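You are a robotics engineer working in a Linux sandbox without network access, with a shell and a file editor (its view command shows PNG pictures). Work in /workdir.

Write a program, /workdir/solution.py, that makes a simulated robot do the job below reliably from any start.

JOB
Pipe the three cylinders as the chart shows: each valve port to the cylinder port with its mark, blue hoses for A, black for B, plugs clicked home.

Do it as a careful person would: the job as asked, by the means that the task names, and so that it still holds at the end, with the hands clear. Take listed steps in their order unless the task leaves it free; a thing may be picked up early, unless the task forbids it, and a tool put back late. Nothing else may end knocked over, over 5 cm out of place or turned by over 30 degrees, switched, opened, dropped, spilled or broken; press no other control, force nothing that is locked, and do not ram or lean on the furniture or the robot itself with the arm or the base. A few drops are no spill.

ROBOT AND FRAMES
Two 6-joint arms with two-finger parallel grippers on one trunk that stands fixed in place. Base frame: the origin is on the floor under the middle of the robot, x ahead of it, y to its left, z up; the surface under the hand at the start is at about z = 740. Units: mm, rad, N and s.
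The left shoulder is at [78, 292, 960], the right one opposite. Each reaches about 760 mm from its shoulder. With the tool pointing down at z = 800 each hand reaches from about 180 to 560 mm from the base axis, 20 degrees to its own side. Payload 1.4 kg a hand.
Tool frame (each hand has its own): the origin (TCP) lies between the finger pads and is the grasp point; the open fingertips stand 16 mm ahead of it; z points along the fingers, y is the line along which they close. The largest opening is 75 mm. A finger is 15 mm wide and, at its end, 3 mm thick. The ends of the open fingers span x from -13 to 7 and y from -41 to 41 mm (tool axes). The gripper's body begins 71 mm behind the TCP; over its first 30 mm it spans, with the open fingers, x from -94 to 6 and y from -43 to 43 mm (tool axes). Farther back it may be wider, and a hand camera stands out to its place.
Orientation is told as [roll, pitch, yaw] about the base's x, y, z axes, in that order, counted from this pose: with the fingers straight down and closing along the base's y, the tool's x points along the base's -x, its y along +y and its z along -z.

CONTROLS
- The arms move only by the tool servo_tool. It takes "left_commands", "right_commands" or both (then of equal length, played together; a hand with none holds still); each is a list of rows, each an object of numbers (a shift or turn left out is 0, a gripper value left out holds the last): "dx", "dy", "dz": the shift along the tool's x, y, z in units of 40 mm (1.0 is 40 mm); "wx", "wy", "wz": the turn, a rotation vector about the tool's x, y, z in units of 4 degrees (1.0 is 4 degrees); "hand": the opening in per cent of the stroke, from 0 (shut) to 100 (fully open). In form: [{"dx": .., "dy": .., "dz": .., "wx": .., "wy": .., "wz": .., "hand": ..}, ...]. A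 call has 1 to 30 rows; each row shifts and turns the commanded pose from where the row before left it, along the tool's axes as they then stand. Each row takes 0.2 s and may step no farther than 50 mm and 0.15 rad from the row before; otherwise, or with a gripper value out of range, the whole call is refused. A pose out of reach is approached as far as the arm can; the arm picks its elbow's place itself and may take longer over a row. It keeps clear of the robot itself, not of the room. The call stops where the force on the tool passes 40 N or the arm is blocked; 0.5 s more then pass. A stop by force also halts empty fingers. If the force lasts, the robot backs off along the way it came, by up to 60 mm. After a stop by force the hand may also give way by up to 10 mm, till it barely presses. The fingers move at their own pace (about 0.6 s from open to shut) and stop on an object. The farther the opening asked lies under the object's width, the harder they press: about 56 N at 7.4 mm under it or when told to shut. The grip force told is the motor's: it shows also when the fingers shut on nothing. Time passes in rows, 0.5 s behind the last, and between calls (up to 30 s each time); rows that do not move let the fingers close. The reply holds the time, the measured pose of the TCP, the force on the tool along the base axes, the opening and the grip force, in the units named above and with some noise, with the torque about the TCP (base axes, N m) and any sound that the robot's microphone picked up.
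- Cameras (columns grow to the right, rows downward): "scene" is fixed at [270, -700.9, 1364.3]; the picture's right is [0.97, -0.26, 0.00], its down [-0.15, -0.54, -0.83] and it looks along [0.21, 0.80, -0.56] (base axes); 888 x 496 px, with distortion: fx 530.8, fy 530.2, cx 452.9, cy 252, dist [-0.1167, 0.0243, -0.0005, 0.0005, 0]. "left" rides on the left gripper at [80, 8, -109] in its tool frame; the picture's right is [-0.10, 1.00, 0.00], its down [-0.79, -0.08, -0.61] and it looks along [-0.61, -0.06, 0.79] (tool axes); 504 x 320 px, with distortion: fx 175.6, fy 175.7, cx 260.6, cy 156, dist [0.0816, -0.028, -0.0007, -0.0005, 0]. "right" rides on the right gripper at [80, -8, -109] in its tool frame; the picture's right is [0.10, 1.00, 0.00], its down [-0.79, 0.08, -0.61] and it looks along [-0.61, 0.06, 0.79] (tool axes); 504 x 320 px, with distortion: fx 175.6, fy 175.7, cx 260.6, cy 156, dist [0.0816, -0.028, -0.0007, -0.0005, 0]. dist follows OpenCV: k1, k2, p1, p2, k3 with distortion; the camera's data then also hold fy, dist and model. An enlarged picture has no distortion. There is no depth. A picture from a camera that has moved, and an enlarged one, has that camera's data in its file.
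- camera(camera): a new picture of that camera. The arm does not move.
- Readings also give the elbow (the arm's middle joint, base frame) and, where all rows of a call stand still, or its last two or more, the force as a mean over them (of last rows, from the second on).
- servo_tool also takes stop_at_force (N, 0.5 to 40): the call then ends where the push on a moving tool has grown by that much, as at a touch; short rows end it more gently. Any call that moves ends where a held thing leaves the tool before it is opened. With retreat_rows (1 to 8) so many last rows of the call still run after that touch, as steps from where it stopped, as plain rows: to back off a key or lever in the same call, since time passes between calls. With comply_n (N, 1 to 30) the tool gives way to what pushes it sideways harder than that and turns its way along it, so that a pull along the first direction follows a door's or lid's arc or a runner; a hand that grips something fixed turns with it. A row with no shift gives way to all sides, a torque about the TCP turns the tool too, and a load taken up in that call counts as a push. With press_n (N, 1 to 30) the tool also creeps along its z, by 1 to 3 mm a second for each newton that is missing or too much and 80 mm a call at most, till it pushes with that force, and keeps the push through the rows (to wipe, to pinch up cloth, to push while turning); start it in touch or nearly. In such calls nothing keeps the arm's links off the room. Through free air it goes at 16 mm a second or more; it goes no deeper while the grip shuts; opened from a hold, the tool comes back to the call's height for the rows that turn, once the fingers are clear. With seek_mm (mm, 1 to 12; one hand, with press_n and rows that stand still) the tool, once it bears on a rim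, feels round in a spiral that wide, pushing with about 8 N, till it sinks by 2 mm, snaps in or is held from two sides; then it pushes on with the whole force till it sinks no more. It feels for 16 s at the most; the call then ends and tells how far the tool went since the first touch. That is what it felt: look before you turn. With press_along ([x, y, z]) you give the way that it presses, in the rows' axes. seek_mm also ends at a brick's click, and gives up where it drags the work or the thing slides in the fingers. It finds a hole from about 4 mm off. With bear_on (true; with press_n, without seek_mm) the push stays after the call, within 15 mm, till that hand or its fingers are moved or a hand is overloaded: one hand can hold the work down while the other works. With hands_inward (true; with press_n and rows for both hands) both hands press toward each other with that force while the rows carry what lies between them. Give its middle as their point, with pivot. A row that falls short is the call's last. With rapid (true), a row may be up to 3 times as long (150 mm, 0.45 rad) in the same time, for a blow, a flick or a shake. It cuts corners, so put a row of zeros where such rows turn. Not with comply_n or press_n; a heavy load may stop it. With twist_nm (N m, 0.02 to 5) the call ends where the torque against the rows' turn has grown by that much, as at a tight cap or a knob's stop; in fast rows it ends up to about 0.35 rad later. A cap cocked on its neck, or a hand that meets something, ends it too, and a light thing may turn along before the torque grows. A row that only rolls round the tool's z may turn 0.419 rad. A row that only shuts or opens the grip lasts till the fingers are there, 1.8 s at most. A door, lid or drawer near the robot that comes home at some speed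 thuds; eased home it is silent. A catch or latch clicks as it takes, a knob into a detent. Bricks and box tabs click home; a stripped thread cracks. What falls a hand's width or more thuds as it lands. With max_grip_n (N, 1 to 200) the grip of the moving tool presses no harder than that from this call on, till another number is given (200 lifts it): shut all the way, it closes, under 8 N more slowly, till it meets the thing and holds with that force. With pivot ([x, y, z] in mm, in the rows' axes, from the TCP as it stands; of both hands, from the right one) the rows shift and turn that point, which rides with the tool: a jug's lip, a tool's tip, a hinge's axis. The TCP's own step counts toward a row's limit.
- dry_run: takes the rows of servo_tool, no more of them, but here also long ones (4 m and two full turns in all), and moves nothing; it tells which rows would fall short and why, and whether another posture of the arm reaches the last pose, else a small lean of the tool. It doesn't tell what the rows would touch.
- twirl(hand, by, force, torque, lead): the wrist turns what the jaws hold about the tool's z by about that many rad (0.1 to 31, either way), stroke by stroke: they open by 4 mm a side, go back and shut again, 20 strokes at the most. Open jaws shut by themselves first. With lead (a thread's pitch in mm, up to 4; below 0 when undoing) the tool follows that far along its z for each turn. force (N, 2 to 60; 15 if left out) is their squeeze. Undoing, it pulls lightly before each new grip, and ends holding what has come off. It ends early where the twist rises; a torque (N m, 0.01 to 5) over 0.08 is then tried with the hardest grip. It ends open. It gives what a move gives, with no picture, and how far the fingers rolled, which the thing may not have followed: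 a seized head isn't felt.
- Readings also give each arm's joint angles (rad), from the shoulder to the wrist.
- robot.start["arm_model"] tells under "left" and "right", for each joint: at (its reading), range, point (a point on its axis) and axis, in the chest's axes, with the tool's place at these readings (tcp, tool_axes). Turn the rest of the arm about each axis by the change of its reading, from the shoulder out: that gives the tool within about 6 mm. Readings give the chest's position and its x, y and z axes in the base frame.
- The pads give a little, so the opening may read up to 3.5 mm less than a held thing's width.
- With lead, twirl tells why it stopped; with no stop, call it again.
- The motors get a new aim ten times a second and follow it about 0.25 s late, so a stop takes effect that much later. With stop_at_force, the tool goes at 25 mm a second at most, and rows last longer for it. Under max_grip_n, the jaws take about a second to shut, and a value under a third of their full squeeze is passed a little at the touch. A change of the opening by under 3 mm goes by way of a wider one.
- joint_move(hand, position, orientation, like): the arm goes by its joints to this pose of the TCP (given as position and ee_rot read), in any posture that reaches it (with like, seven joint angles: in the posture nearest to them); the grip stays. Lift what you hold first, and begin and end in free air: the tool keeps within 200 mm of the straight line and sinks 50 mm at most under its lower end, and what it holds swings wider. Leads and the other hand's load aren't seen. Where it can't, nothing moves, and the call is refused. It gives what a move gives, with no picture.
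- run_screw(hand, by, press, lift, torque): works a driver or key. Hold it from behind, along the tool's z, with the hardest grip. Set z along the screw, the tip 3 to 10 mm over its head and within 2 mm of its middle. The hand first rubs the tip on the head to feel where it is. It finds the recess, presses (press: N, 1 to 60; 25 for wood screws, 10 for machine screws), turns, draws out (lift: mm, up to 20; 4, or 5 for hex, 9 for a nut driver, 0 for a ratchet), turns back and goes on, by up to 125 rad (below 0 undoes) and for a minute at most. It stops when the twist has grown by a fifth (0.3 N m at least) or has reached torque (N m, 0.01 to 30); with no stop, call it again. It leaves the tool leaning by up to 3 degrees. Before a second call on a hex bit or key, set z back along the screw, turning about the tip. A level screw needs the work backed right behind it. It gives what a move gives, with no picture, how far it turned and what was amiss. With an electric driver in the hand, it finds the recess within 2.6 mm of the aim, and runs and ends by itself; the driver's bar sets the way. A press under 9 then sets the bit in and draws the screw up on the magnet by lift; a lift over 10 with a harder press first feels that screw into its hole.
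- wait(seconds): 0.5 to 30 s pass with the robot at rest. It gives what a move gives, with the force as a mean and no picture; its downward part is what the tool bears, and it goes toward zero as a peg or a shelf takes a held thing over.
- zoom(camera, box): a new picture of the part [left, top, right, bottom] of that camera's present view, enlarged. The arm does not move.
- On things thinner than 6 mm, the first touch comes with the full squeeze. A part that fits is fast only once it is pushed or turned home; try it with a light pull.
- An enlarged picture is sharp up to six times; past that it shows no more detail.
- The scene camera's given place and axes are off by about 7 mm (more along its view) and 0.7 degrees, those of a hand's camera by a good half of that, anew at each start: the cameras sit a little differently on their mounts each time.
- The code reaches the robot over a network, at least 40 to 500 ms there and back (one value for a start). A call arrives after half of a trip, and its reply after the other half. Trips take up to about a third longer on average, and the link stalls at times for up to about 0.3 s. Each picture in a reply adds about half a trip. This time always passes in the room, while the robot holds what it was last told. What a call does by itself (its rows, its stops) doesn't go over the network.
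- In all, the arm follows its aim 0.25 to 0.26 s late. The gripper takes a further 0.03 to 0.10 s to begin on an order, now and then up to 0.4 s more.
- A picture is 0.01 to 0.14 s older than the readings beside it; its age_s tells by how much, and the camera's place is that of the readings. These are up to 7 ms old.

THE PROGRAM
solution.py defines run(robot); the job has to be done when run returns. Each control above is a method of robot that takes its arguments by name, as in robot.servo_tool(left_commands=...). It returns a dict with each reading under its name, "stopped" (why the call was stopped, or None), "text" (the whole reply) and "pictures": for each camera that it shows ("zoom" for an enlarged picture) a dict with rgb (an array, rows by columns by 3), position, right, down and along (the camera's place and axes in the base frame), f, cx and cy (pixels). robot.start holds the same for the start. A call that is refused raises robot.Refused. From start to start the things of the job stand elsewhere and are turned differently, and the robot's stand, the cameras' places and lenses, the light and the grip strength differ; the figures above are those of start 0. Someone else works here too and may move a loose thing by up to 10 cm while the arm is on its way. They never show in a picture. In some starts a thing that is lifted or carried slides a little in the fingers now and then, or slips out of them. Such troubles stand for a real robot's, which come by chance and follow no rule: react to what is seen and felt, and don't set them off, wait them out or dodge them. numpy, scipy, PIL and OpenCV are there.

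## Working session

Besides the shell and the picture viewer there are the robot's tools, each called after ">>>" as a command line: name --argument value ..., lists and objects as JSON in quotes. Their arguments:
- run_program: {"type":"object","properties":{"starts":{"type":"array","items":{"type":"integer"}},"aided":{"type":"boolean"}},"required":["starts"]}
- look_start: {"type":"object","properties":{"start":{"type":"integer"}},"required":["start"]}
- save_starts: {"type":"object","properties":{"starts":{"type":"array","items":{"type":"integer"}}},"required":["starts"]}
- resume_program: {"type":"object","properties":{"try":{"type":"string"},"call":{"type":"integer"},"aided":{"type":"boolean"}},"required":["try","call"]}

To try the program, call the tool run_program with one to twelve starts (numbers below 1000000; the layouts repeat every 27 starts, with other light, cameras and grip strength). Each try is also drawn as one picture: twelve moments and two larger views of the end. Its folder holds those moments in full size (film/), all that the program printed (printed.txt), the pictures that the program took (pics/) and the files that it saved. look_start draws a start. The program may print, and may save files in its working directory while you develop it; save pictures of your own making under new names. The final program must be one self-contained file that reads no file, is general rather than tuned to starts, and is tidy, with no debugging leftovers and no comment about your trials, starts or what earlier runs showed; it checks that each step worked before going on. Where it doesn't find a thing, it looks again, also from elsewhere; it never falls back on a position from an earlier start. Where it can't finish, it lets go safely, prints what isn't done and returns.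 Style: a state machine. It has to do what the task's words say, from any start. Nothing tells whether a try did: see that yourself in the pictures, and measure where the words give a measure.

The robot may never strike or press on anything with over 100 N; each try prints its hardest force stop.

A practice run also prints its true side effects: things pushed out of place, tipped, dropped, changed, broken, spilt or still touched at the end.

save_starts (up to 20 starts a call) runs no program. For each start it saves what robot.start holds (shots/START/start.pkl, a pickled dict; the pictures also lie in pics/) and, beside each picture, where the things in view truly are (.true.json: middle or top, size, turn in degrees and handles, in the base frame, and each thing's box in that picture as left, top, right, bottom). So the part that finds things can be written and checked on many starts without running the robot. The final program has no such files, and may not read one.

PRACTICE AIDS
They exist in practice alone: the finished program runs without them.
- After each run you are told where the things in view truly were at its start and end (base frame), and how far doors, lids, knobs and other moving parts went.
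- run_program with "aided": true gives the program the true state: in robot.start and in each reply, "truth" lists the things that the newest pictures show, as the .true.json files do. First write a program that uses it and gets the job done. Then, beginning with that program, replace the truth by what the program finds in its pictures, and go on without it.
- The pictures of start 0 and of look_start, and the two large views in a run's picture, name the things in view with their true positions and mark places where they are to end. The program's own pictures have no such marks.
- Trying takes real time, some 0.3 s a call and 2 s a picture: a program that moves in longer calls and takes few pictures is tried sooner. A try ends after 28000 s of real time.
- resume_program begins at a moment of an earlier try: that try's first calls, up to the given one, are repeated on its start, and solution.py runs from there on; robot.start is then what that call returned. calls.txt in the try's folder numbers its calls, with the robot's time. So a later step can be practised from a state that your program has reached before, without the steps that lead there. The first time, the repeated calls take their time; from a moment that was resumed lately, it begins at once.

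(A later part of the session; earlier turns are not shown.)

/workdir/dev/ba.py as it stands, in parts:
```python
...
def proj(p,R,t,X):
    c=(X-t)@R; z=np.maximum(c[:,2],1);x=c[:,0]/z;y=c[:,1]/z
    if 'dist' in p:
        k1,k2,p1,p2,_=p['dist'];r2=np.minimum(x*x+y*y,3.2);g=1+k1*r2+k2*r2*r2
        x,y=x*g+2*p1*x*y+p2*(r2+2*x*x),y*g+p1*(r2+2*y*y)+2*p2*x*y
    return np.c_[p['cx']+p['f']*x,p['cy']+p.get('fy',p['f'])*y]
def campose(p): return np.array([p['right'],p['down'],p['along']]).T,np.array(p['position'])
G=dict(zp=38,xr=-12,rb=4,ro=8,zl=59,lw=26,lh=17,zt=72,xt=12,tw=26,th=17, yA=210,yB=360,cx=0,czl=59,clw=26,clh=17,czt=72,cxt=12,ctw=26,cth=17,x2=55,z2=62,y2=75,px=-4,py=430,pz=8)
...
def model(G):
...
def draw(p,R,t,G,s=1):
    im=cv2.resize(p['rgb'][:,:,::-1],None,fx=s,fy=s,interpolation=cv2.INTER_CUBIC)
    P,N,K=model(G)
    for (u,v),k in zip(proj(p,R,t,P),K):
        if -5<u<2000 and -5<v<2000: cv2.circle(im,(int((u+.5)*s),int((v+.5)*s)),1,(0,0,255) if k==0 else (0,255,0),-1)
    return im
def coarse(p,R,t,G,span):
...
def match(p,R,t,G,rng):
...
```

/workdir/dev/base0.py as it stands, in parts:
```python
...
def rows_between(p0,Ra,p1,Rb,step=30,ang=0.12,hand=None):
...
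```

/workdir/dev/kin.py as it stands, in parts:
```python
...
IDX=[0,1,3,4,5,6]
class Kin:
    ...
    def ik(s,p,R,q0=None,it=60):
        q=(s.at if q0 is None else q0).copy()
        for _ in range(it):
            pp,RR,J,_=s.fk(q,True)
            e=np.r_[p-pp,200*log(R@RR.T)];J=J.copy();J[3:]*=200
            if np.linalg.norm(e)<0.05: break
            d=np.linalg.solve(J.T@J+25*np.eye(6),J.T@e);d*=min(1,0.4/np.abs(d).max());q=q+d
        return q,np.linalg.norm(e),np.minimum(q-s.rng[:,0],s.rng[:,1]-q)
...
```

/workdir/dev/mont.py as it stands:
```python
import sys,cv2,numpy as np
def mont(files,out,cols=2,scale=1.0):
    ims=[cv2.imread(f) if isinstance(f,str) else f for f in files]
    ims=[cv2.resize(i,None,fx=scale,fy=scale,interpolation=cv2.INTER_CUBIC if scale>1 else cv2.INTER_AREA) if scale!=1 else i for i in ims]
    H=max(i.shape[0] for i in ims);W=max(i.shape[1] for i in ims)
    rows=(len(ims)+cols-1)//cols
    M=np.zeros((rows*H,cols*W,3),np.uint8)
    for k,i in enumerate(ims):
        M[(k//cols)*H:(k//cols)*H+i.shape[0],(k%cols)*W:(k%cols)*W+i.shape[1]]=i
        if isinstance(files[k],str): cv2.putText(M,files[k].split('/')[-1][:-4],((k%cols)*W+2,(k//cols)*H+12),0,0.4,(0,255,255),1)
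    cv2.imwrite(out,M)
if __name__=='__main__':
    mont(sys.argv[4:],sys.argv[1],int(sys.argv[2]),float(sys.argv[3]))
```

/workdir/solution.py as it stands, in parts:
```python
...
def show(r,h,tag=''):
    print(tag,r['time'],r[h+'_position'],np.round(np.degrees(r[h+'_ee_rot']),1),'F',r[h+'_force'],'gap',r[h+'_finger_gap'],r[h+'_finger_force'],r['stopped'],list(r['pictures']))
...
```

View /workdir/v/a.png

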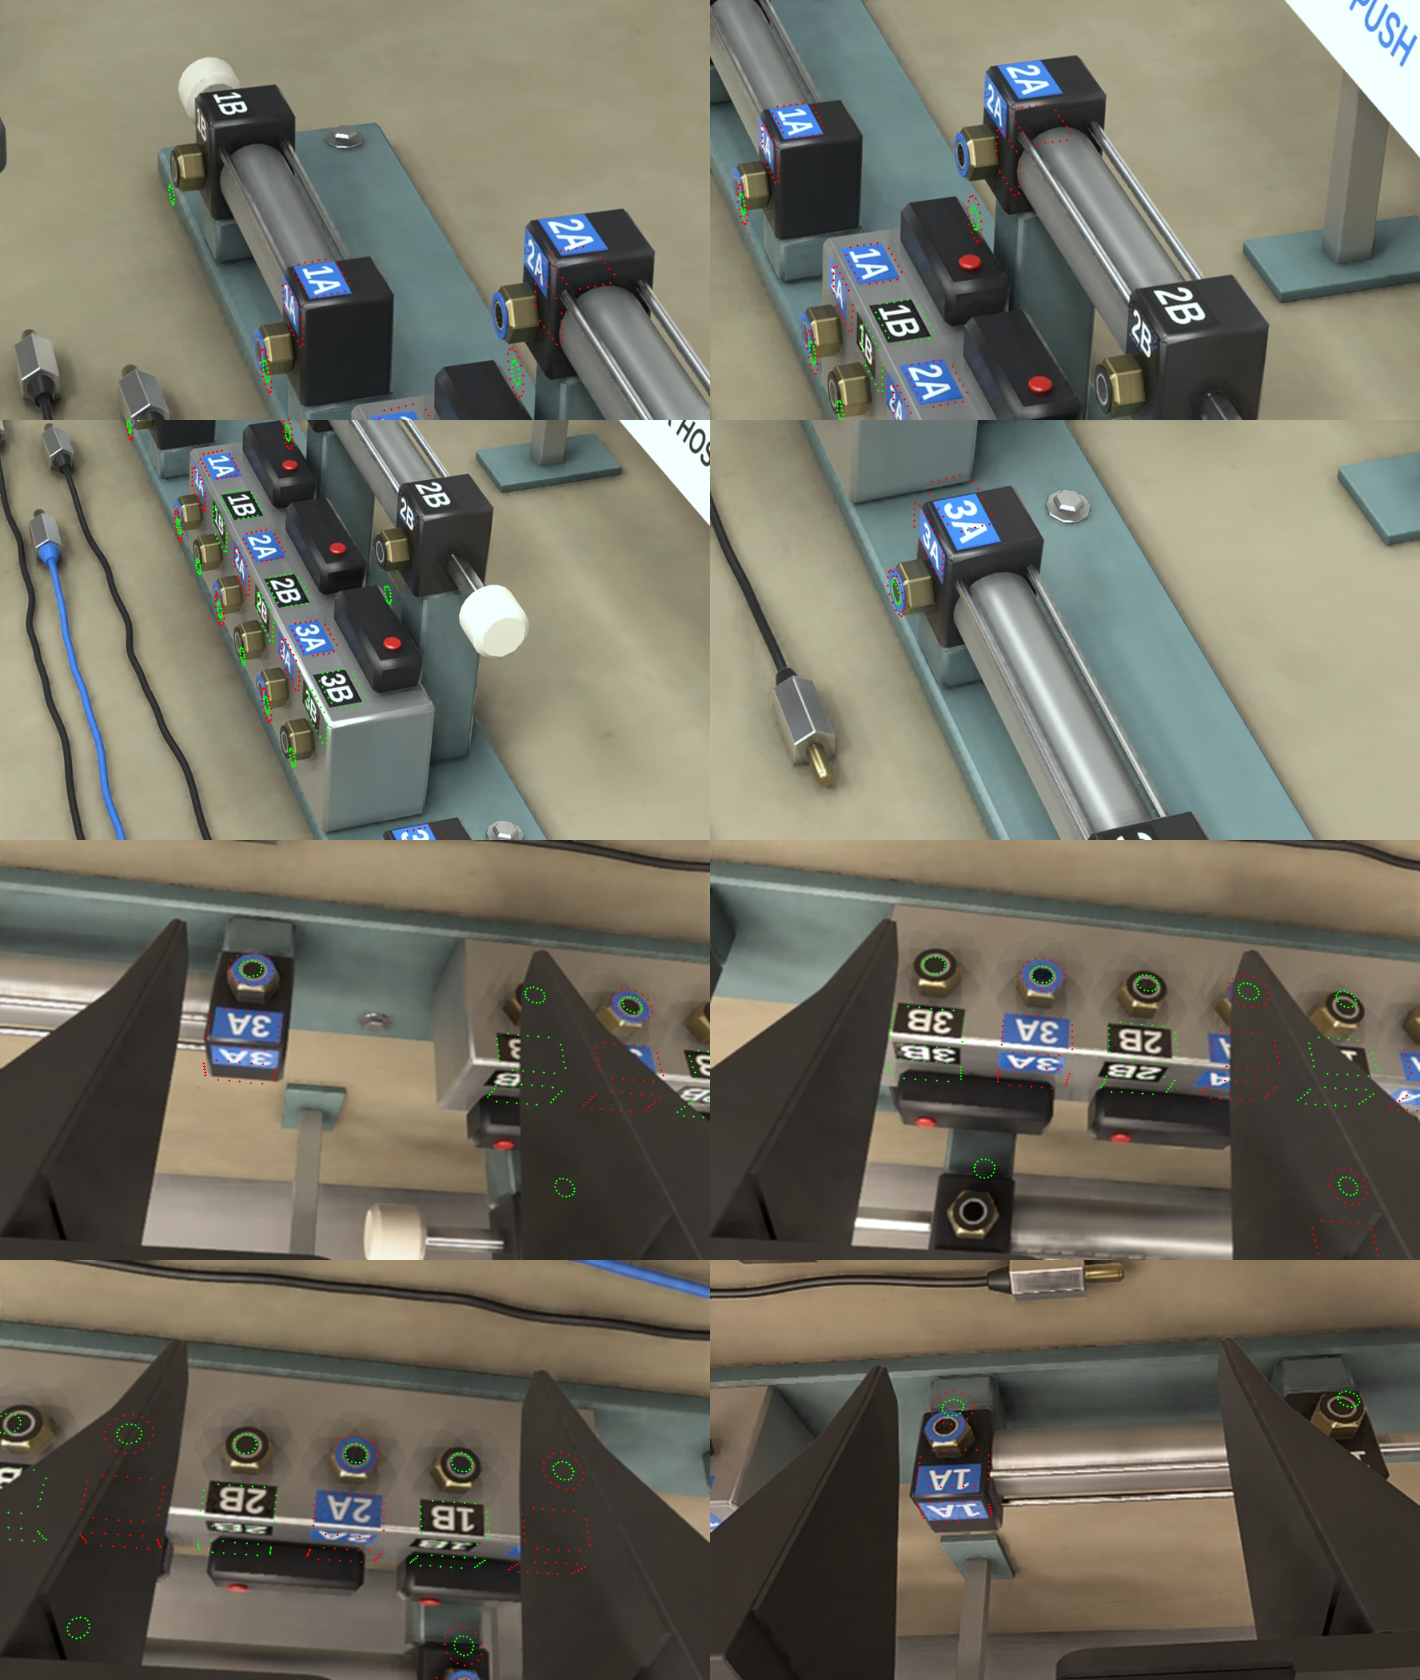

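```bash
cd /workdir; cat > dev/base1.py <<'EOF'
import numpy as np, time, pickle, cv2, os
from scipy.spatial.transform import Rotation as Rot
R0=np.diag([-1.,1.,-1.]); IDX=[0,1,3,4,5,6]
np.set_printoptions(precision=2,suppress=True,linewidth=170)
def rot(v): return Rot.from_rotvec(v).as_matrix()
def log(R): return Rot.from_matrix(R).as_rotvec()
def rpy2R(rpy): return Rot.from_euler('xyz',rpy).as_matrix()@R0
def R2rpy(R): return Rot.from_matrix(R@R0).as_euler('xyz')
def pose(r,h): return np.array(r[h+'_position'],float), rpy2R(r[h+'_ee_rot'])
def grip_R(yaw,tilt): return rot([0,0,np.radians(yaw)])@rot([0,-np.radians(tilt),0])@R0
EOF
sed -n '/^class Kin/,/^def grip_R/p' dev/kin.py | head -n -1 >> dev/base1.py
sed -n '/^def rows_between/,/^def rot/p' dev/base0.py | head -n -1 >> dev/base1.py
cat >> dev/base1.py <<'EOF'
class Rec:
    def __init__(s,robot):
        s.robot=robot;s.r=robot.start;s.cmd={h:pose(s.r,h) for h in('left','right')};s.log=[];s.moves=[]
        st=robot.start if 'arm_model' in robot.start else pickle.load(open('/workdir/shots/0/start.pkl','rb'))
        s.K={h:Kin(st,h) for h in('left','right')}
    def q(s,h): return np.array(s.r[h+'_joint angles'])[IDX]
    def ok(s,h,p,R):
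        q,e,m=s.K[h].ik(np.array(p,float),R,s.q(h));return e<1 and m.min()>.08
    def go(s,h,p,R,hand=None,step=35,settle=1,**kw):
        p=np.array(p,float)
        if not s.ok(h,p,R): print('unreachable',p);return None
        rows=rows_between(*s.cmd[h],p,R,step=step,hand=hand)+[dict(dx=0)]*settle
        q0=s.q(h)
        for i in range(0,len(rows),30): s.r=s.robot.servo_tool(**{h+'_commands':rows[i:i+30]},**kw)
        s.cmd[h]=(p,R);s.moves.append((h,q0,s.K[h].ik(p,R,s.q(h))[0],s.q(h),s.r))
        if s.r['stopped']: print('STOP',s.r['stopped']); s.cmd[h]=pose(s.r,h)
        return s.r
    def jm(s,h,p,R):
        q0=s.q(h);p=np.array(p,float)
        s.r=s.robot.joint_move(hand=h,position=[float(v) for v in p],orientation=[float(v) for v in R2rpy(R)]);s.cmd[h]=(p,R)
        s.moves.append((h,q0,s.K[h].ik(p,R,s.q(h))[0],s.q(h),s.r));return s.r
    def pic(s,cam,box=None,tag=''):
        z=s.robot.camera(camera=cam) if box is None else s.robot.zoom(camera=cam,box=[int(b) for b in box])
        s.log.append(dict(tag=tag,cam=cam,box=box,reply=z,last=s.r));return z
    def save(s): pickle.dump(s.log,open('log.pkl','wb'));pickle.dump(s.moves,open('moves.pkl','wb'))
EOF
cat dev/base1.py > solution.py; cat >> solution.py <<'EOF'
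def run(robot):
    A=Rec(robot);rng=np.random.default_rng(0)
    A.go('left',[260,380,1000],grip_R(0,10))
    for h,ys in (('right',(-300,-220,-140,-60,20,100)),('left',(420,340,260,180,100,20))):
        for y in ys:
            for x,zz,t,yaw in ((440,830,25,0),(400,900,35,rng.uniform(-35,35))):
                if A.go(h,[x,y,zz],grip_R(yaw,t),hand=22) is None: continue
                A.pic(h,None,'w'); A.pic(h,[150,60,370,200],'z')
            for k in range(3):
                p,R=A.cmd[h];A.go(h,p+rng.normal(size=3)*3,rot(rng.normal(size=3)*.02)@R)
        if h=='right':
            A.go(h,[380,-200,900],grip_R(-15,0));A.pic('scene',[380,130,600,400],'g')
            A.go(h,[380,-200,900],grip_R(75,0));A.pic('scene',[300,130,600,400],'g');A.pic(h,None,'g')
            A.go(h,[380,-200,900],grip_R(75,0),hand=60);A.pic(h,None,'g')
            A.go(h,[380,-200,900],grip_R(75,0),hand=100);A.pic(h,None,'g')
            A.go(h,[380,-200,900],grip_R(0,20))
            for p in ([385,-200,900],[420,-160,850],[420,-160,810],[330,-330,1000]):
                t=time.time()
                try: r=A.jm(h,p,grip_R(0,20));print(p,r['time'],r[h+'_position'],time.time()-t,r['stopped'])
                except robot.Refused as e: print(p,e)
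    A.save()
EOF
```

```text
(no output)
```

>>> run_program --starts '[0]' --aided true

```text
start 0: the program ran to its end; ended at 115 s after 123 calls; force stops 0; side effects: none; picture: runs/006_start0/film.png
truly, at the start (base frame, mm): blue air hose middle [307.0, 34.0, 743.0]; blue hose plug middle [314.0, 262.0, 748.0], turned -2.0 degrees; blue hose plug middle [299.0, -195.0, 748.0], turned 178.0 degrees; black air hose middle [342.0, 159.0, 743.0]; black hose plug middle [354.0, 387.0, 748.0], turned 0.0 degrees; black hose plug middle [287.0, -59.0, 748.0], turned 155.0 degrees; blue air hose middle [361.0, 1.0, 743.0]; blue hose plug middle [374.0, 230.0, 748.0], turned -4.0 degrees; blue hose plug middle [345.0, -227.0, 748.0], turned 176.0 degrees; black air hose middle [420.0, 103.0, 743.0]; black hose plug middle [434.0, 331.0, 748.0], turned -4.0 degrees; black hose plug middle [406.0, -125.0, 748.0], turned 176.0 degrees; blue air hose middle [430.0, -23.0, 743.0]; blue hose plug middle [443.0, 205.0, 748.0], turned -3.0 degrees; blue hose plug middle [417.0, -251.0, 748.0], turned 177.0 degrees; black air hose middle [470.0, 67.0, 743.0]
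truly, at the end (base frame, mm): blue air hose middle [307.0, 34.0, 743.0]; blue hose plug middle [314.0, 262.0, 748.0], turned -2.0 degrees; blue hose plug middle [299.0, -195.0, 748.0], turned 178.0 degrees; black air hose middle [342.0, 159.0, 743.0]; black hose plug middle [287.0, -59.0, 748.0], turned 155.0 degrees; blue air hose middle [361.0, 1.0, 743.0]; blue hose plug middle [374.0, 230.0, 748.0], turned -4.0 degrees; blue hose plug middle [345.0, -227.0, 748.0], turned 176.0 degrees; black air hose middle [420.0, 103.0, 743.0]; black hose plug middle [434.0, 331.0, 748.0], turned -4.0 degrees; black hose plug middle [406.0, -125.0, 748.0], turned 176.0 degrees; blue air hose middle [430.0, -23.0, 743.0]; blue hose plug middle [443.0, 205.0, 748.0], turned -3.0 degrees; blue hose plug middle [417.0, -251.0, 748.0], turned 177.0 degrees; black air hose middle [470.0, 67.0, 743.0]; black hose plug middle [469.0, 295.0, 748.0], turned 0.0 degrees
[385, -200, 900] 64.3 [379.2, -198.3, 897.8] 0.5197620391845703 None
[420, -160, 850] 65.3 [405.8, -166.2, 846.8] 1.4394471645355225 None
[420, -160, 810] 66.2 [417.1, -161.6, 817.1] 0.5885462760925293 None
[330, -330, 1000] 67.5 [345.9, -332.5, 1005.1] 0.8885738849639893 None
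```

```bash
cd /workdir; python3 -c "
import pickle,numpy as np,sys,cv2
np.set_printoptions(precision=1,suppress=True,linewidth=170)
sys.path.insert(0,'dev');from mont import mont
M=pickle.load(open('runs/006_start0/moves.pkl','rb'))
for h,q0,qc,q,r in M[:42]+M[-12:]: print(h[0],'move',np.degrees(qc-q0).round(1),'lag',np.degrees(qc-q).round(2),r[h+'_force'])
L=pickle.load(open('runs/006_start0/log.pkl','rb'))
def im(i):
    a=list(L[i]['reply']['pictures'].values())[0]['rgb'][:,:,::-1].copy();cv2.putText(a,str(i),(2,14),0,.5,(0,255,255),1);return a
g=[i for i,l in enumerate(L) if l['tag']=='g'];print(g)
mont([im(i) for i in [8,9,10,11,12,13,g[2],g[3],g[4]]],'v/a.png',3,1.0)
mont([im(i) for i in g[:2]],'v/b.png',2,.9)
"
```

```text
l move [-43.2 -14.1  18.4 -13.2  -3.5 -42.6] lag [-0.2 -0.7  1.2 -1.3 -1.  -1.1] [2.6, -0.7, 3.5]
r move [-45.6  -0.1  42.1 -66.7   0.1 -44.7] lag [-0.2  0.8  0.7 -1.4 -0.6 -1.1] [-0.6, 1.1, 2.9]
r move [ -2.2 -21.5  12.5  -0.3  -7.2 -10.6] lag [-0.5 -0.7  0.9  0.4 -0.7 -0.9] [5.4, 1.0, 0.4]
r move [-0.1 -0.4  0.4  1.3 -0.8 -2.2] lag [-0.1 -0.5  0.   0.9 -0.3 -0.9] [1.5, -0.3, -2.0]
r move [ 0.4  0.4  0.1 -0.3  2.1  1.4] lag [ 0.3  0.4  0.1 -0.5  0.2  0.6] [-1.2, -1.4, 1.2]
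r move [-0.2  0.3  0.9 -1.4  0.2 -0.6] lag [-0.2  0.3  0.6 -0.7  0.2 -0.5] [1.3, 0.6, 1.9]
r move [ 14.3  23.4 -14.1   0.9  10.   20.9] lag [ 0.3  1.1 -1.2  1.   0.4  1.1] [-4.8, -1.9, 0.2]
r move [  4.3 -20.1  10.1   2.4   7.6   8. ] lag [ 0.4 -0.8  0.9  0.8  0.7  0.8] [4.5, 0.5, 1.2]
r move [0.8 0.2 0.  1.8 0.3 1.4] lag [0.5 0.2 0.  1.  0.1 0.6] [1.9, -1.3, 0.3]
r move [ 0.2 -1.1  2.2 -1.   0.1  0.5] lag [ 0.2 -1.   0.8 -0.9  0.1  0.5] [5.9, -0.4, 0.5]
r move [ 0.5 -1.6  1.6 -1.8  0.2  0.9] lag [ 0.5 -0.9  0.9 -1.1  0.2  0.4] [7.5, 0.3, 1.0]
r move [  7.8  26.3 -20.2   3.6  -2.    3.3] lag [ 0.4  1.1 -1.   0.9 -0.4  0.8] [-6.4, -3.4, -0.4]
r move [  0.1 -20.6  13.6  -3.9 -14.  -26.8] lag [ 0.1 -0.6  0.7 -0.7 -0.7 -1.3] [4.5, 3.1, 1.0]
r move [-1.8 -0.3 -0.8  0.8 -3.4 -2.1] lag [-0.2 -0.4 -0.8  0.7 -0.8 -0.9] [-1.2, 0.7, -2.8]
r move [-0.8 -0.2 -2.5  2.8 -3.3 -0.2] lag [-0.4 -0.2 -1.1  1.  -0.7 -0.1] [-3.5, 0.4, -3.6]
r move [ 0.4 -0.4 -1.9  3.   0.4 -0.6] lag [ 0.2 -0.4 -1.1  1.1  0.5 -0.5] [-1.9, -1.0, -3.2]
r move [ 12.1  28.8 -24.7   7.4  22.   37.1] lag [ 0.4  0.9 -1.1  0.9  0.8  1.2] [-5.4, -5.2, 0.5]
r move [  3.5 -19.8  15.8  -8.   -3.5 -16.8] lag [ 0.4 -1.   0.7 -1.  -0.8 -1. ] [5.8, 4.3, 1.1]
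r move [ 0.5 -0.  -1.1  2.4 -0.5 -0.3] lag [ 0.5 -0.1 -1.1  1.1 -0.4 -0. ] [-1.9, -3.0, -2.2]
r move [-0.1 -0.4 -1.9  2.2 -0.8  2.5] lag [-0.  -0.4 -1.2  1.  -0.5  0.8] [-1.6, -1.8, -2.5]
r move [ 0.1  1.3 -4.9  5.5 -0.3  2.5] lag [ 0.   0.8 -0.7  0.9 -0.3  0.5] [-4.5, -3.5, -2.2]
r move [  5.3  30.3 -30.6  11.1   6.7  21.3] lag [ 0.2  0.8 -0.6  0.8  0.9  1. ] [-6.3, -7.5, -0.7]
r move [  2.7 -20.9  21.9 -15.3  -8.  -27.5] lag [ 0.4 -1.3  1.1 -1.3 -0.7 -1. ] [5.3, 4.9, 0.5]
r move [ 0.3 -1.7  0.5 -1.  -0.2 -0.9] lag [ 0.3 -1.3  0.5 -0.9 -0.1 -0.5] [5.1, 4.0, 0.3]
r move [-0.2 -2.   0.7  0.3 -1.2  0.6] lag [-0.  -1.3  0.7  0.2 -0.4  0.5] [4.7, 5.7, -0.2]
r move [-0.3 -1.2 -0.5  0.8  0.1 -0.5] lag [-0.2 -1.2 -0.4  0.7  0.1 -0.4] [1.4, 2.7, -2.2]
r move [  4.6  39.7 -55.7  32.6  11.   34.2] lag [ 0.4  1.1 -0.9  1.2  0.6  1.1] [-8.9, -11.1, -1.7]
r move [  3.2 -25.7  35.4 -24.8  -7.5 -29.6] lag [ 0.5 -1.3  0.8 -1.  -0.6 -1.2] [5.2, 6.9, 0.2]
r move [ 0.4 -0.1 -0.7  0.8 -0.8 -2.6] lag [ 0.3 -0.2 -0.6  0.9 -0.5 -0.6] [-0.5, -1.3, -1.6]
r move [ 0.6 -0.5 -0.8  1.8  0.6 -1.8] lag [ 0.6 -0.5 -0.8  0.7  0.5 -0.7] [-2.1, -3.3, -2.4]
r move [ 1.3 -1.4  1.1 -0.3  0.7 -0.3] lag [ 0.4 -1.3  1.1 -0.4  0.5 -0.3] [3.0, 3.2, 0.2]
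r move [-38.5 -14.3  17.   28.5 -11.2  15.2] lag [-0.1 -0.5  0.2  0.7 -0.7  0.6] [2.5, 0.1, 0.2]
r move [  9.5  -3.1   4.   -0.5  -0.7 -79.9] lag [ 0.5 -1.5  1.2 -1.  -0.4 -1.3] [6.6, 1.9, 0.1]
r move [ 0.5 -1.5  1.1 -1.  -0.4 -1.3] lag [ 0.6 -1.5  1.1 -1.  -0.5 -0.7] [-0.1, -0.8, -0.9]
r move [ 0.6 -1.5  1.2 -1.  -0.5 -0.7] lag [ 0.5 -1.5  1.2 -1.  -0.5 -0.9] [-0.5, -1.0, 0.4]
r move [ -4.6 -15.   18.2 -23.6   5.6  68. ] lag [-0.2 -0.9  0.7 -0.9  0.7  1.2] [5.7, 3.2, 0.5]
r move [-0.5  0.1 -0.5 -0.8  0.6  1. ] lag [-0.4  0.1 -0.3 -0.6  0.5  0.6] [-0.1, 2.2, -0.5]
r move [ 3.8 13.8 -6.  -8.2  1.9  4.6] lag [ 0.3  0.8 -1.6 -1.5  0.9  1.3] [-5.6, -2.0, -1.2]
r move [ 0.3  5.2  2.2 -9.8  0.9  1.3] lag [ 0.2  0.9  0.6 -2.3  0.6  0.7] [0.9, -0.5, 1.9]
r move [-28.6 -35.1  -2.6  35.6  -9.1 -26.6] lag [-0.3  0.4 -0.   3.9 -1.5 -2.7] [-2.0, 1.7, 0.0]
l move [  1.6  35.2   3.3 -53.6  -5.    2.3] lag [ 0.5  0.9 -1.3 -1.  -0.8  0.5] [-5.5, -1.2, 1.3]
l move [  2.1 -20.8  11.8  -3.   14.3  28.3] lag [ 0.5 -1.1  1.2 -0.3  1.2  1. ] [4.9, 2.8, 0.9]
l move [ 0.2 -2.1  1.8 -0.2 -0.5  1. ] lag [ 0.1 -1.   0.8 -0.2 -0.4  0.5] [5.6, -3.1, 1.1]
l move [ 0.6 -0.6  0.7  0.3  0.7 -0.2] lag [ 0.6 -0.6  0.7  0.3  0.7 -0.2] [2.2, 0.0, 0.5]
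l move [  3.   22.4 -15.5  -5.8 -15.4 -21.5] lag [ 0.5  1.1 -1.  -0.7 -0.8 -1. ] [-6.4, 4.0, 1.3]
l move [  1.5 -20.4  15.1  -8.3 -11.8 -26.8] lag [ 0.3 -1.2  1.1 -1.1 -0.6 -0.9] [5.2, -2.8, 0.8]
l move [-0.6 -1.2  0.6  0.9 -3.  -2.2] lag [-0.2 -1.1  0.3  1.  -0.6 -0.6] [2.7, -4.1, -1.4]
l move [-0.3 -2.   1.4 -0.  -2.  -2.1] lag [-0.3 -1.4  1.2 -0.  -0.9 -0.7] [5.0, -4.0, -0.7]
l move [-0.6 -1.8  2.6 -2.1 -0.6 -1.9] lag [-0.2 -1.3  1.  -1.3 -0.6 -0.6] [4.7, -3.2, 1.0]
l move [  9.   31.  -32.9  15.9  17.   37.7] lag [ 0.5  1.  -0.9  1.3  1.2  1.3] [-6.0, 6.6, -0.3]
l move [  2.9 -20.1  18.6 -11.5  -7.1 -24.6] lag [ 0.4 -1.   0.9 -0.9 -0.9 -0.9] [5.2, -5.0, 0.8]
l move [-0.  -1.5  2.  -1.3 -0.3 -1.1] lag [ 0.  -1.3  0.7 -0.9 -0.3 -0.5] [5.6, -4.7, 0.5]
l move [ 1.1  0.4 -1.7  1.6  1.3 -3.1] lag [ 0.6  0.4 -1.   1.   1.  -0.6] [-3.5, 5.6, -2.1]
l move [ 0.7  1.2 -2.5  3.5  1.3 -0.9] lag [ 0.5  1.2 -1.4  1.2  0.7 -0.6] [-4.9, 6.1, -1.8]
[24, 25, 26, 27, 28]
```

View /workdir/v/a.png

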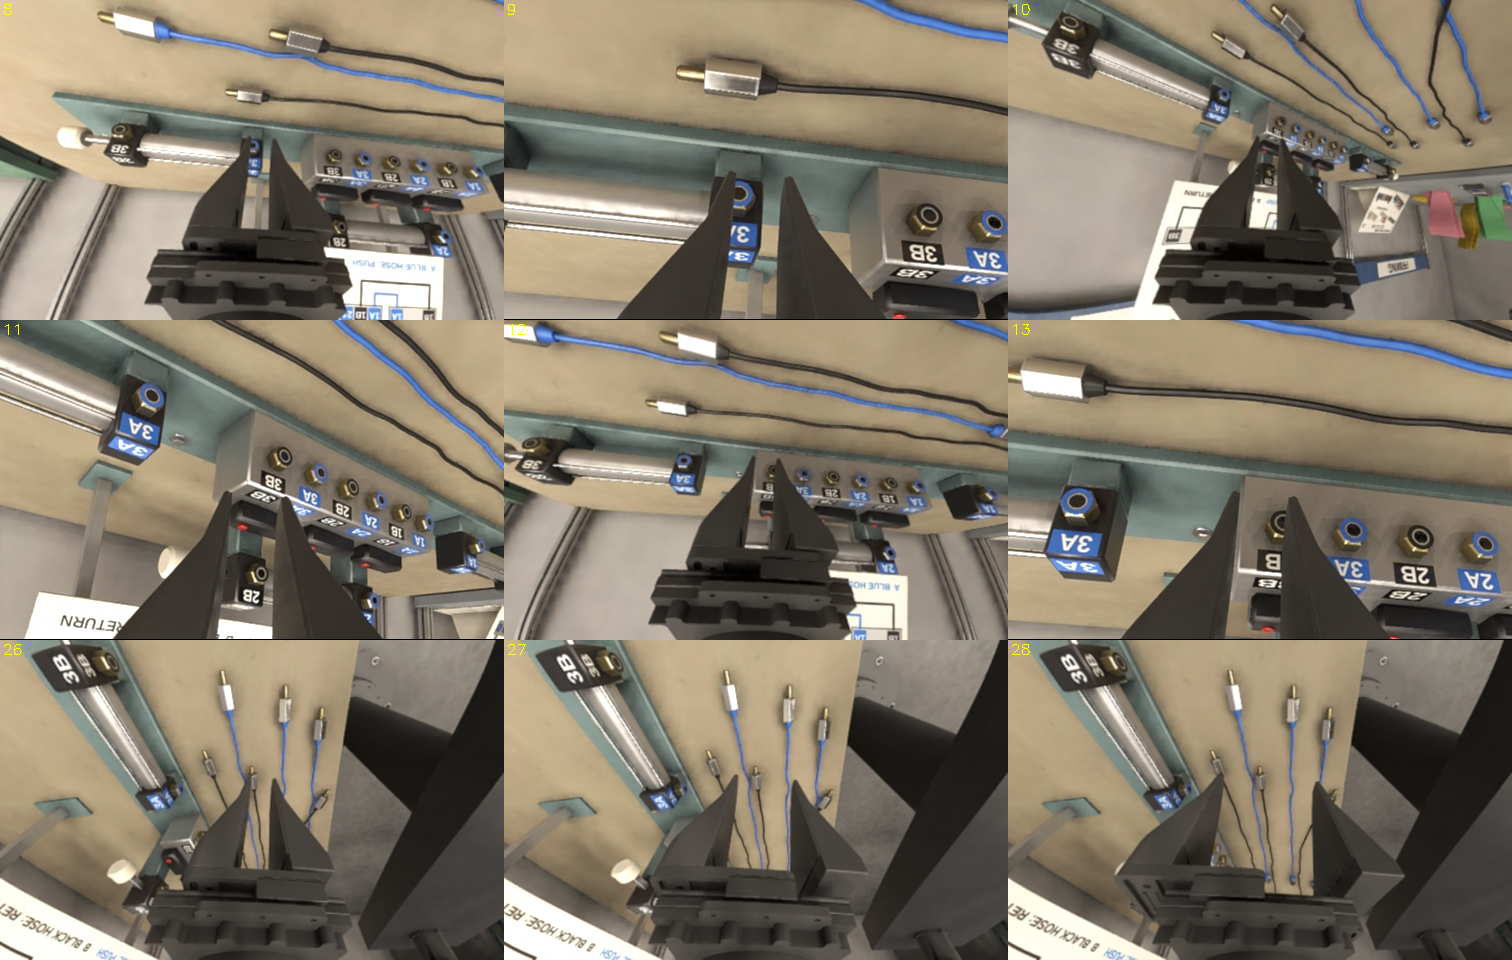

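View /workdir/v/b.png

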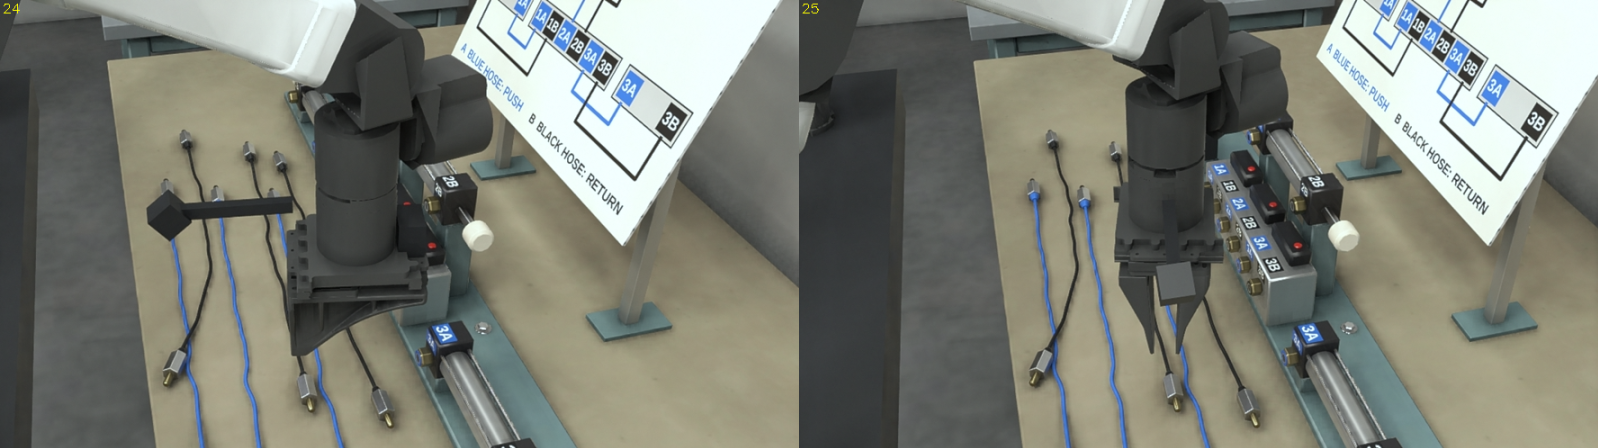

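```bash
cd /workdir; cat > dev/t2.py <<'EOF'
import sys;sys.path.insert(0,'dev')
from ba import *
import ba
from scipy.spatial.transform import Rotation as Rot
R0=np.diag([-1.,1.,-1.])
L=pickle.load(open('runs/006_start0/log.pkl','rb'));L5=pickle.load(open('runs/005_start0/log.pkl','rb'))
P=lambda l:list(l['reply']['pictures'].values())[0]
def tool(l,h): return np.array(l['last'][h+'_position']),Rot.from_euler('xyz',l['last'][h+'_ee_rot']).as_matrix()@R0
def masked(p,l,uv):
    h=l['cam']
    if h=='scene': return np.zeros(len(uv),bool)
    tp,tR=tool(l,h);R,t=campose(p);g=l['last'][h+'_finger_gap']/2;m=np.zeros(p['rgb'].shape[:2],np.uint8)
    parts=[[(x,s*(g+y),z) for x,y,z in((9,-2,19),(9,5,19),(-15,-2,19),(9,-2,-60),(9,32,-60),(9,32,-71),(-60,-2,-50),(-60,20,-50))] for s in(1,-1)]
    parts.append([(x,y,z) for x in(9,-94) for y in(-50,50) for z in(-56,-110)])
    for q in parts:
        u=proj(p,R,t,tp+np.array(q,float)@tR.T);cv2.fillConvexPoly(m,cv2.convexHull(np.clip(u,-5e3,5e3).astype(np.int32)),1)
    return m[np.clip(uv[:,1].astype(int),0,m.shape[0]-1),np.clip(uv[:,0].astype(int),0,m.shape[1]-1)]>0
if __name__=='__main__':
    l=L[24];p=P(l);R,t=campose(p);tp,tR=tool(l,'right')
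    for (u,v),y in (((293,354),-10),((305,356),-10),((325,338),-12),((345,323),-14),((370,313),-18),((400,308),-22),((425,305),-25),((427,297),-30),((288,300),-30),((167,215),-8)):
        d=R@np.array([(u/.9-p['cx'])/p['f'],(v/.9-p['cy'])/p['f'],1]);o=tR.T@(t-tp);d=tR.T@d;print(o+d*(y-o[1])/d[1])
    G.update(zt=69,czt=69,zl=58,czl=58,z2=80,x2=58,lh=15,clh=15,clw=24,ctw=24,ro=7.5,rb=3.5)
    O=np.array([519,64,740.])
    V=[[L5[i] for i in range(5)]]+[[L[i],L[i+1]] for i in range(len(L)-1) if L[i]['tag']=='w']
    poses=[]
    for v in V:
        p=P(v[2] if len(v)>2 else v[0]);R,t=campose(p);t=t-O
        poses.append((coarse(p,R,t,G,.02 if len(v)>2 else .12),t))
    keys=[k for k in G if k not in('px','py','pz','zp')]
    for rng,free in ((5,False),(4,False),(4,True),(3,True),(2,True),(1.2,True),(1,True)):
        C=[]
        for v,(R,t) in zip(V,poses):
            c=[]
            for l in v:
                i,u,n=match(P(l),R,t,G,rng);k=~masked(P(l),l,u);c.append((P(l),i[k],u[k],n[k]))
            C.append(c)
        def resv(x,k,X):
            R=poses[k][0]@rot(x[:3]/200);t=poses[k][1]+x[3:]
            return np.concatenate([((proj(p,R,t,X[i])-u)*n).sum(1)*(1 if p['f']>200 else 1.5) for p,i,u,n in C[k]]+[(t-(campose(P(V[k][0]))[1]-O))/10])
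        def res(x):
            g=dict(G)
            if free: g.update(zip(keys,x[6*len(V):]))
            X=model(g)[0];return np.concatenate([resv(x[6*k:6*k+6],k,X) for k in range(len(V))])
        if free:
            x=least_squares(res,np.r_[np.zeros(6*len(V)),[G[k] for k in keys]],loss='cauchy',f_scale=max(.5,rng/3),max_nfev=12).x;G.update(zip(keys,x[6*len(V):]))
        else:
            X=model(G)[0];x=np.concatenate([least_squares(resv,np.zeros(6),args=(k,X),loss='cauchy',f_scale=1.5).x for k in range(len(V))])
        print(rng,np.median(np.abs(res(x))))
        poses=[(R@rot(x[6*k:6*k+3]/200),t+x[6*k+3:6*k+6]) for k,(R,t) in enumerate(poses)]
    print({k:round(float(v),2) for k,v in G.items()})
    out=[]
    for v,(R,t) in zip(V,poses):
        Rr,tr=campose(P(v[0]));h=v[0]['cam']
        if h!='scene':
            tp,tR=tool(v[0],h);D=R@Rr.T;print(h,tp,'rot err',np.degrees(log(D)),'tcp err',t+O+D@(tp-tr)-tp)
        else: print(np.degrees(log(R@Rr.T)),t+O-tr)
    pickle.dump((G,poses,V),open('v/ba.pkl','wb'))
    mont([draw(P(V[k][j]),*poses[k],G,1.4) for k,j in((3,1),(6,1),(9,1),(8,0))],'v/a.png',2)
EOF
time python3 dev/t2.py
```

```text
[ 15.61 -10.    18.74]
[  6.16 -10.    21.12]
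[-10.17 -12.     0.43]
[-25.87 -14.   -16.51]
[-44.78 -18.   -29.66]
[-66.95 -22.   -37.55]
[-85.11 -25.   -42.65]
[-85.58 -30.   -54.5 ]
[ 15.66 -30.   -53.81]
[  99.65   -8.   -115.45]
5 1.225332469392382
4 0.9888384378417971
4 0.5462853640405155
3 0.4461348001753694
2 0.39850533169033897
1.2 0.37101725315667766
1 0.3658749397239869
{'zp': 38.0, 'xr': -12.68, 'rb': 3.71, 'ro': 8.13, 'zl': 56.17, 'lw': 25.14, 'lh': 13.8, 'zt': 64.37, 'xt': 12.99, 'tw': 25.31, 'th': 16.73, 'yA': 210.48, 'yB': 362.6, 'cx': -0.11, 'czl': 55.98, 'clw': 25.65, 'clh': 14.6, 'czt': 64.51, 'cxt': 12.92, 'ctw': 25.76, 'cth': 16.98, 'x2': 59.14, 'z2': 80.71, 'y2': 76.11, 'px': -4.0, 'py': 430.0, 'pz': 8.0}
[ 0.34 -0.34 -0.15] [ -2.03 -16.56   5.49]
right [ 440.4 -299.4  837.2] rot err [2.28 9.27 8.04] tcp err [27.99 22.8  -7.15]
right [ 405.9 -298.7  902.4] rot err [-1.02  5.1   3.68] tcp err [-1.48  7.14  7.55]
right [ 438.8 -221.5  832.6] rot err [-1.33  4.42  2.25] tcp err [-10.74   7.95   9.18]
right [ 407.4 -218.9  902.6] rot err [1.27 2.15 4.76] tcp err [-1.42  9.54 -4.35]
right [ 440.8 -144.4  833.7] rot err [0.88 3.8  4.  ] tcp err [-2.25  8.35 -4.29]
right [ 401.  -141.   898.4] rot err [-0.72 -0.48  2.52] tcp err [-8.32 -0.21 -3.59]
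right [439.8 -61.9 832.3] rot err [-0.21  2.    2.52] tcp err [-6.91  4.02 -5.45]
right [401.7 -63.7 896. ] rot err [-0.87  0.26  2.47] tcp err [-7.9   2.8  -4.46]
right [441.3  20.6 834.1] rot err [-0.38  1.8   2.73] tcp err [-6.41  7.77 -7.47]
right [402.1  16.8 894.7] rot err [-0.98 -0.02  2.36] tcp err [-7.26  6.39 -5.69]
right [443.3 101.1 836.6] rot err [-0.52  1.86  2.75] tcp err [-6.16 11.53 -9.06]
right [403.2  95.6 891.8] rot err [-1.13  0.39  2.31] tcp err [-6.2  10.73 -6.6 ]
left [428.1 421.9 828.8] rot err [0.32 8.77 0.08] tcp err [ 34.65  12.78 -17.69]
left [403.9 421.8 899.2] rot err [5.08 0.33 7.06] tcp err [-29.51  16.71   6.56]
left [433.7 342.4 829.9] rot err [3.15 1.51 7.68] tcp err [ -7.13  11.61 -12.84]
left [407.3 341.2 901.4] rot err [2.52 7.13 7.37] tcp err [-15.56   6.73   4.63]
left [438.5 264.8 831.6] rot err [ 5.19 12.98  7.86] tcp err [2.27 6.7  3.93]
left [408.7 258.7 903.6] rot err [1.03 7.47 4.11] tcp err [-4.61 20.12 -3.37]
left [441.4 183.6 832.1] rot err [ 1.92 10.47  4.39] tcp err [-8.26 23.45  3.31]
left [407.4 175.9 898.5] rot err [0.2  3.19 0.71] tcp err [-14.5   27.85  -6.79]
left [436.6 107.8 832.3] rot err [0.92 3.43 1.19] tcp err [-10.87  28.99  -7.12]
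left [402.2 103.4 896.5] rot err [3.21 2.55 3.54] tcp err [20.03  9.84 -1.7 ]
left [442.3  19.7 834.5] rot err [1.24 3.31 0.68] tcp err [-8.46 28.05 -8.28]
left [403.   24.3 895.6] rot err [1.63 2.62 0.93] tcp err [ -8.66  31.93 -10.09]
real	1m55.584s
user	2m5.140s
sys	0m2.739s
```

View /workdir/v/a.png

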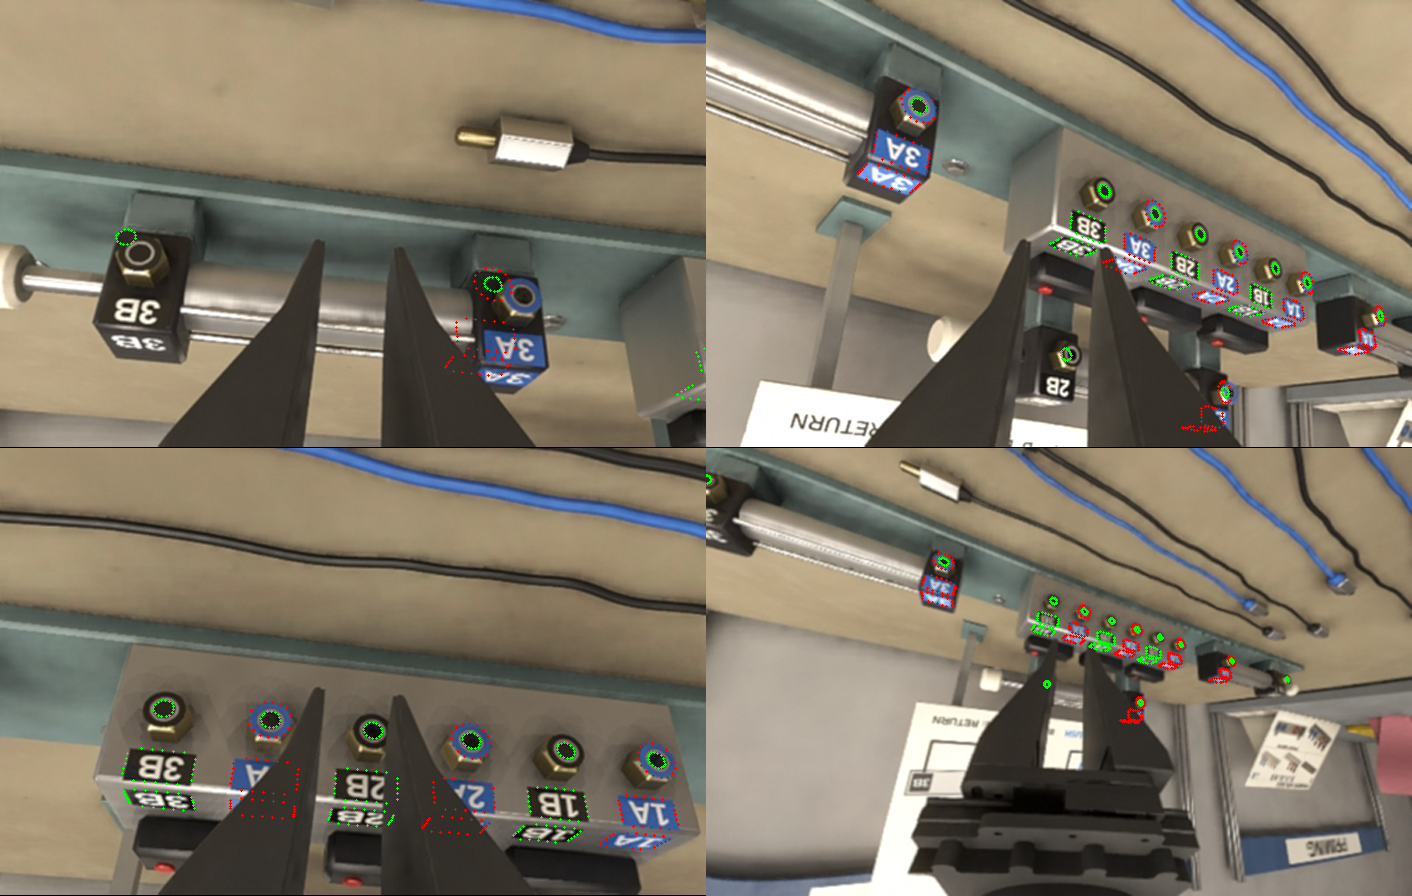

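```bash
cd /workdir; cat >> dev/base1.py <<'EOF'
LAG=np.radians([.4,1.1,1.0,1.0,.6,.8])
def fine(A,h,p,R,n=3,hand=None):
    K=A.K[h]
    for i in range(n):
        q=A.q(h);pm,Rm=pose(A.r,h);pk,Rk=K.fk(q)
        if i and np.linalg.norm(pm-p)<.7 and np.linalg.norm(log(Rm@R.T))<.008: break
        qt=K.ik(p+pk-pm,Rk@Rm.T@R,q)[0];d=qt-q
        qc=qt+LAG*np.clip(d/np.radians(.15),-1,1)
        pc,Rc=K.fk(qc);A.go(h,pc+pm-pk,Rm@Rk.T@Rc,hand=hand,step=25)
        pm,Rm=pose(A.r,h);print('  fine',pm-p,np.degrees(log(Rm@R.T)))
def backproj(p,u,v,z):
    d=p['along']+p['right']*(u-p['cx'])/p['f']+p['down']*(v-p['cy'])/p['f'];return p['position']+d*(z-p['position'][2])/d[2]
EOF
cat dev/base1.py > solution.py; cat >> solution.py <<'EOF'
def run(robot):
    A=Rec(robot);h='right'
    c=np.array([417,-251,748.]);head=177+90-360
    R=grip_R(head,28);f=np.array([np.cos(np.radians(head)),np.sin(np.radians(head)),0])
    A.go(h,[380,-200,900],grip_R(-40,20),hand=42)
    est=c.copy()
    for up in (45,22):
        fine(A,h,est-6*f+[0,0,10+up],R,n=2)
        z=A.pic(h,[190,70,330,190],'pick')
        t=min([t for t in z['truth'] if 'plug' in t['name']],key=lambda t:np.linalg.norm(np.array(t['centre'])-c));b=t['box']
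        e=backproj(z['pictures']['zoom'],(b[0]+b[2])/2,(b[1]+b[3])/2,750);print(t,e);est[:2]=e[:2]
    p=est-4*f;p[2]=A.r[h+'_position'][2]
    fine(A,h,p,R)
    p,Rc=A.cmd[h]
    for k in range(10):
        A.go(h,p-[0,0,12+3*k],Rc);show(A.r,h,'down');print(A.r.get(h+'_mean force'))
        if A.r[h+'_force'][2]>9: break
    A.pic(h,[190,70,330,190],'down');A.pic('scene',[420,360,520,470],'down')
    A.go(h,A.cmd[h][0]+[0,0,5],Rc);show(A.r,h,'up')
    r=A.go(h,*A.cmd[h],hand=0,settle=4);show(A.r,h,'shut')
    A.pic(h,[210,100,310,180],'shut')
    A.go(h,A.cmd[h][0]+[0,0,60],Rc);show(A.r,h,'lift')
    A.pic(h,[210,100,310,180],'held');A.pic('scene',[400,330,520,450],'held')
    A.go(h,[440,-160,810],grip_R(0,28));show(A.r,h,'front')
    A.pic(h,None,'front');A.pic(h,[190,90,330,190],'front');z=A.pic('scene',[420,270,560,400],'front')
    print([t for t in z['truth'] if 'plug' in t['name']])
    A.save()
EOF
```

```text
(no output)
```

>>> run_program --starts '[0]' --aided true

```text
start 0: the program crashed; ended at 6 s after 4 calls; force stops 0; side effects: none; picture: runs/007_start0/film.png
truly, at the start (base frame, mm): blue air hose middle [307.0, 34.0, 743.0]; blue hose plug middle [314.0, 262.0, 748.0], turned -2.0 degrees; blue hose plug middle [299.0, -195.0, 748.0], turned 178.0 degrees; black air hose middle [342.0, 159.0, 743.0]; black hose plug middle [354.0, 387.0, 748.0], turned 0.0 degrees; black hose plug middle [287.0, -59.0, 748.0], turned 155.0 degrees; blue air hose middle [361.0, 1.0, 743.0]; blue hose plug middle [374.0, 230.0, 748.0], turned -4.0 degrees; blue hose plug middle [345.0, -227.0, 748.0], turned 176.0 degrees; black air hose middle [420.0, 103.0, 743.0]; black hose plug middle [434.0, 331.0, 748.0], turned -4.0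 degrees; black hose plug middle [406.0, -125.0, 748.0], turned 176.0 degrees; blue air hose middle [430.0, -23.0, 743.0]; blue hose plug middle [443.0, 205.0, 748.0], turned -3.0 degrees; blue hose plug middle [417.0, -251.0, 748.0], turned 177.0 degrees; black air hose middle [470.0, 67.0, 743.0]
truly, at the end (base frame, mm): blue air hose middle [307.0, 34.0, 743.0]; blue hose plug middle [314.0, 262.0, 748.0], turned -2.0 degrees; blue hose plug middle [299.0, -195.0, 748.0], turned 178.0 degrees; black air hose middle [342.0, 159.0, 743.0]; black hose plug middle [354.0, 387.0, 748.0], turned 0.0 degrees; black hose plug middle [287.0, -59.0, 748.0], turned 155.0 degrees; blue air hose middle [361.0, 1.0, 743.0]; blue hose plug middle [374.0, 230.0, 748.0], turned -4.0 degrees; blue hose plug middle [345.0, -227.0, 748.0], turned 176.0 degrees; black air hose middle [420.0, 103.0, 743.0]; black hose plug middle [434.0, 331.0, 748.0], turned -4.0 degrees; black hose plug middle [406.0, -125.0, 748.0], turned 176.0 degrees; blue air hose middle [430.0, -23.0, 743.0]; blue hose plug middle [443.0, 205.0, 748.0], turned -3.0 degrees; blue hose plug middle [417.0, -251.0, 748.0], turned 177.0 degrees; black air hose middle [470.0, 67.0, 743.0]
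  fine [-0.91 -0.29  0.1 ] [0.12 0.45 0.23]
  fine [ 0.29  1.31 -1.3 ] [ 0.09 -0.21  0.  ]
Traceback (most recent call last):
  File "solution.py", line 93, in run
    t=min([t for t in z['truth'] if 'plug' in t['name']],key=lambda t:np.linalg.norm(np.array(t['centre'])-c));b=t['box']
                                                                                                                 ~^^^^^^^
KeyError: 'box'
```

```bash
cd /workdir; python3 - <<'EOF'
s=open('solution.py').read()
a=s.index("        t=min([t for");b=s.index("    p=est-4*f")
s=s[:a]+'''        pc=z['pictures']['zoom'];g=pc['rgb'].astype(float);m=((g[...,2]-g[...,0])>50).astype(np.uint8);d=cv2.distanceTransform(m,2,5);d[:,:150]=0;d[:,350:]=0
        v,u=np.unravel_index(cv2.GaussianBlur(d,(0,0),2).argmax(),d.shape)
        e=backproj(pc,u,v,749)+17*f;print(u,v,e);est[:2]=e[:2]
'''+s[b:]
open('solution.py','w').write(s)
EOF
```

```text
(no output)
```

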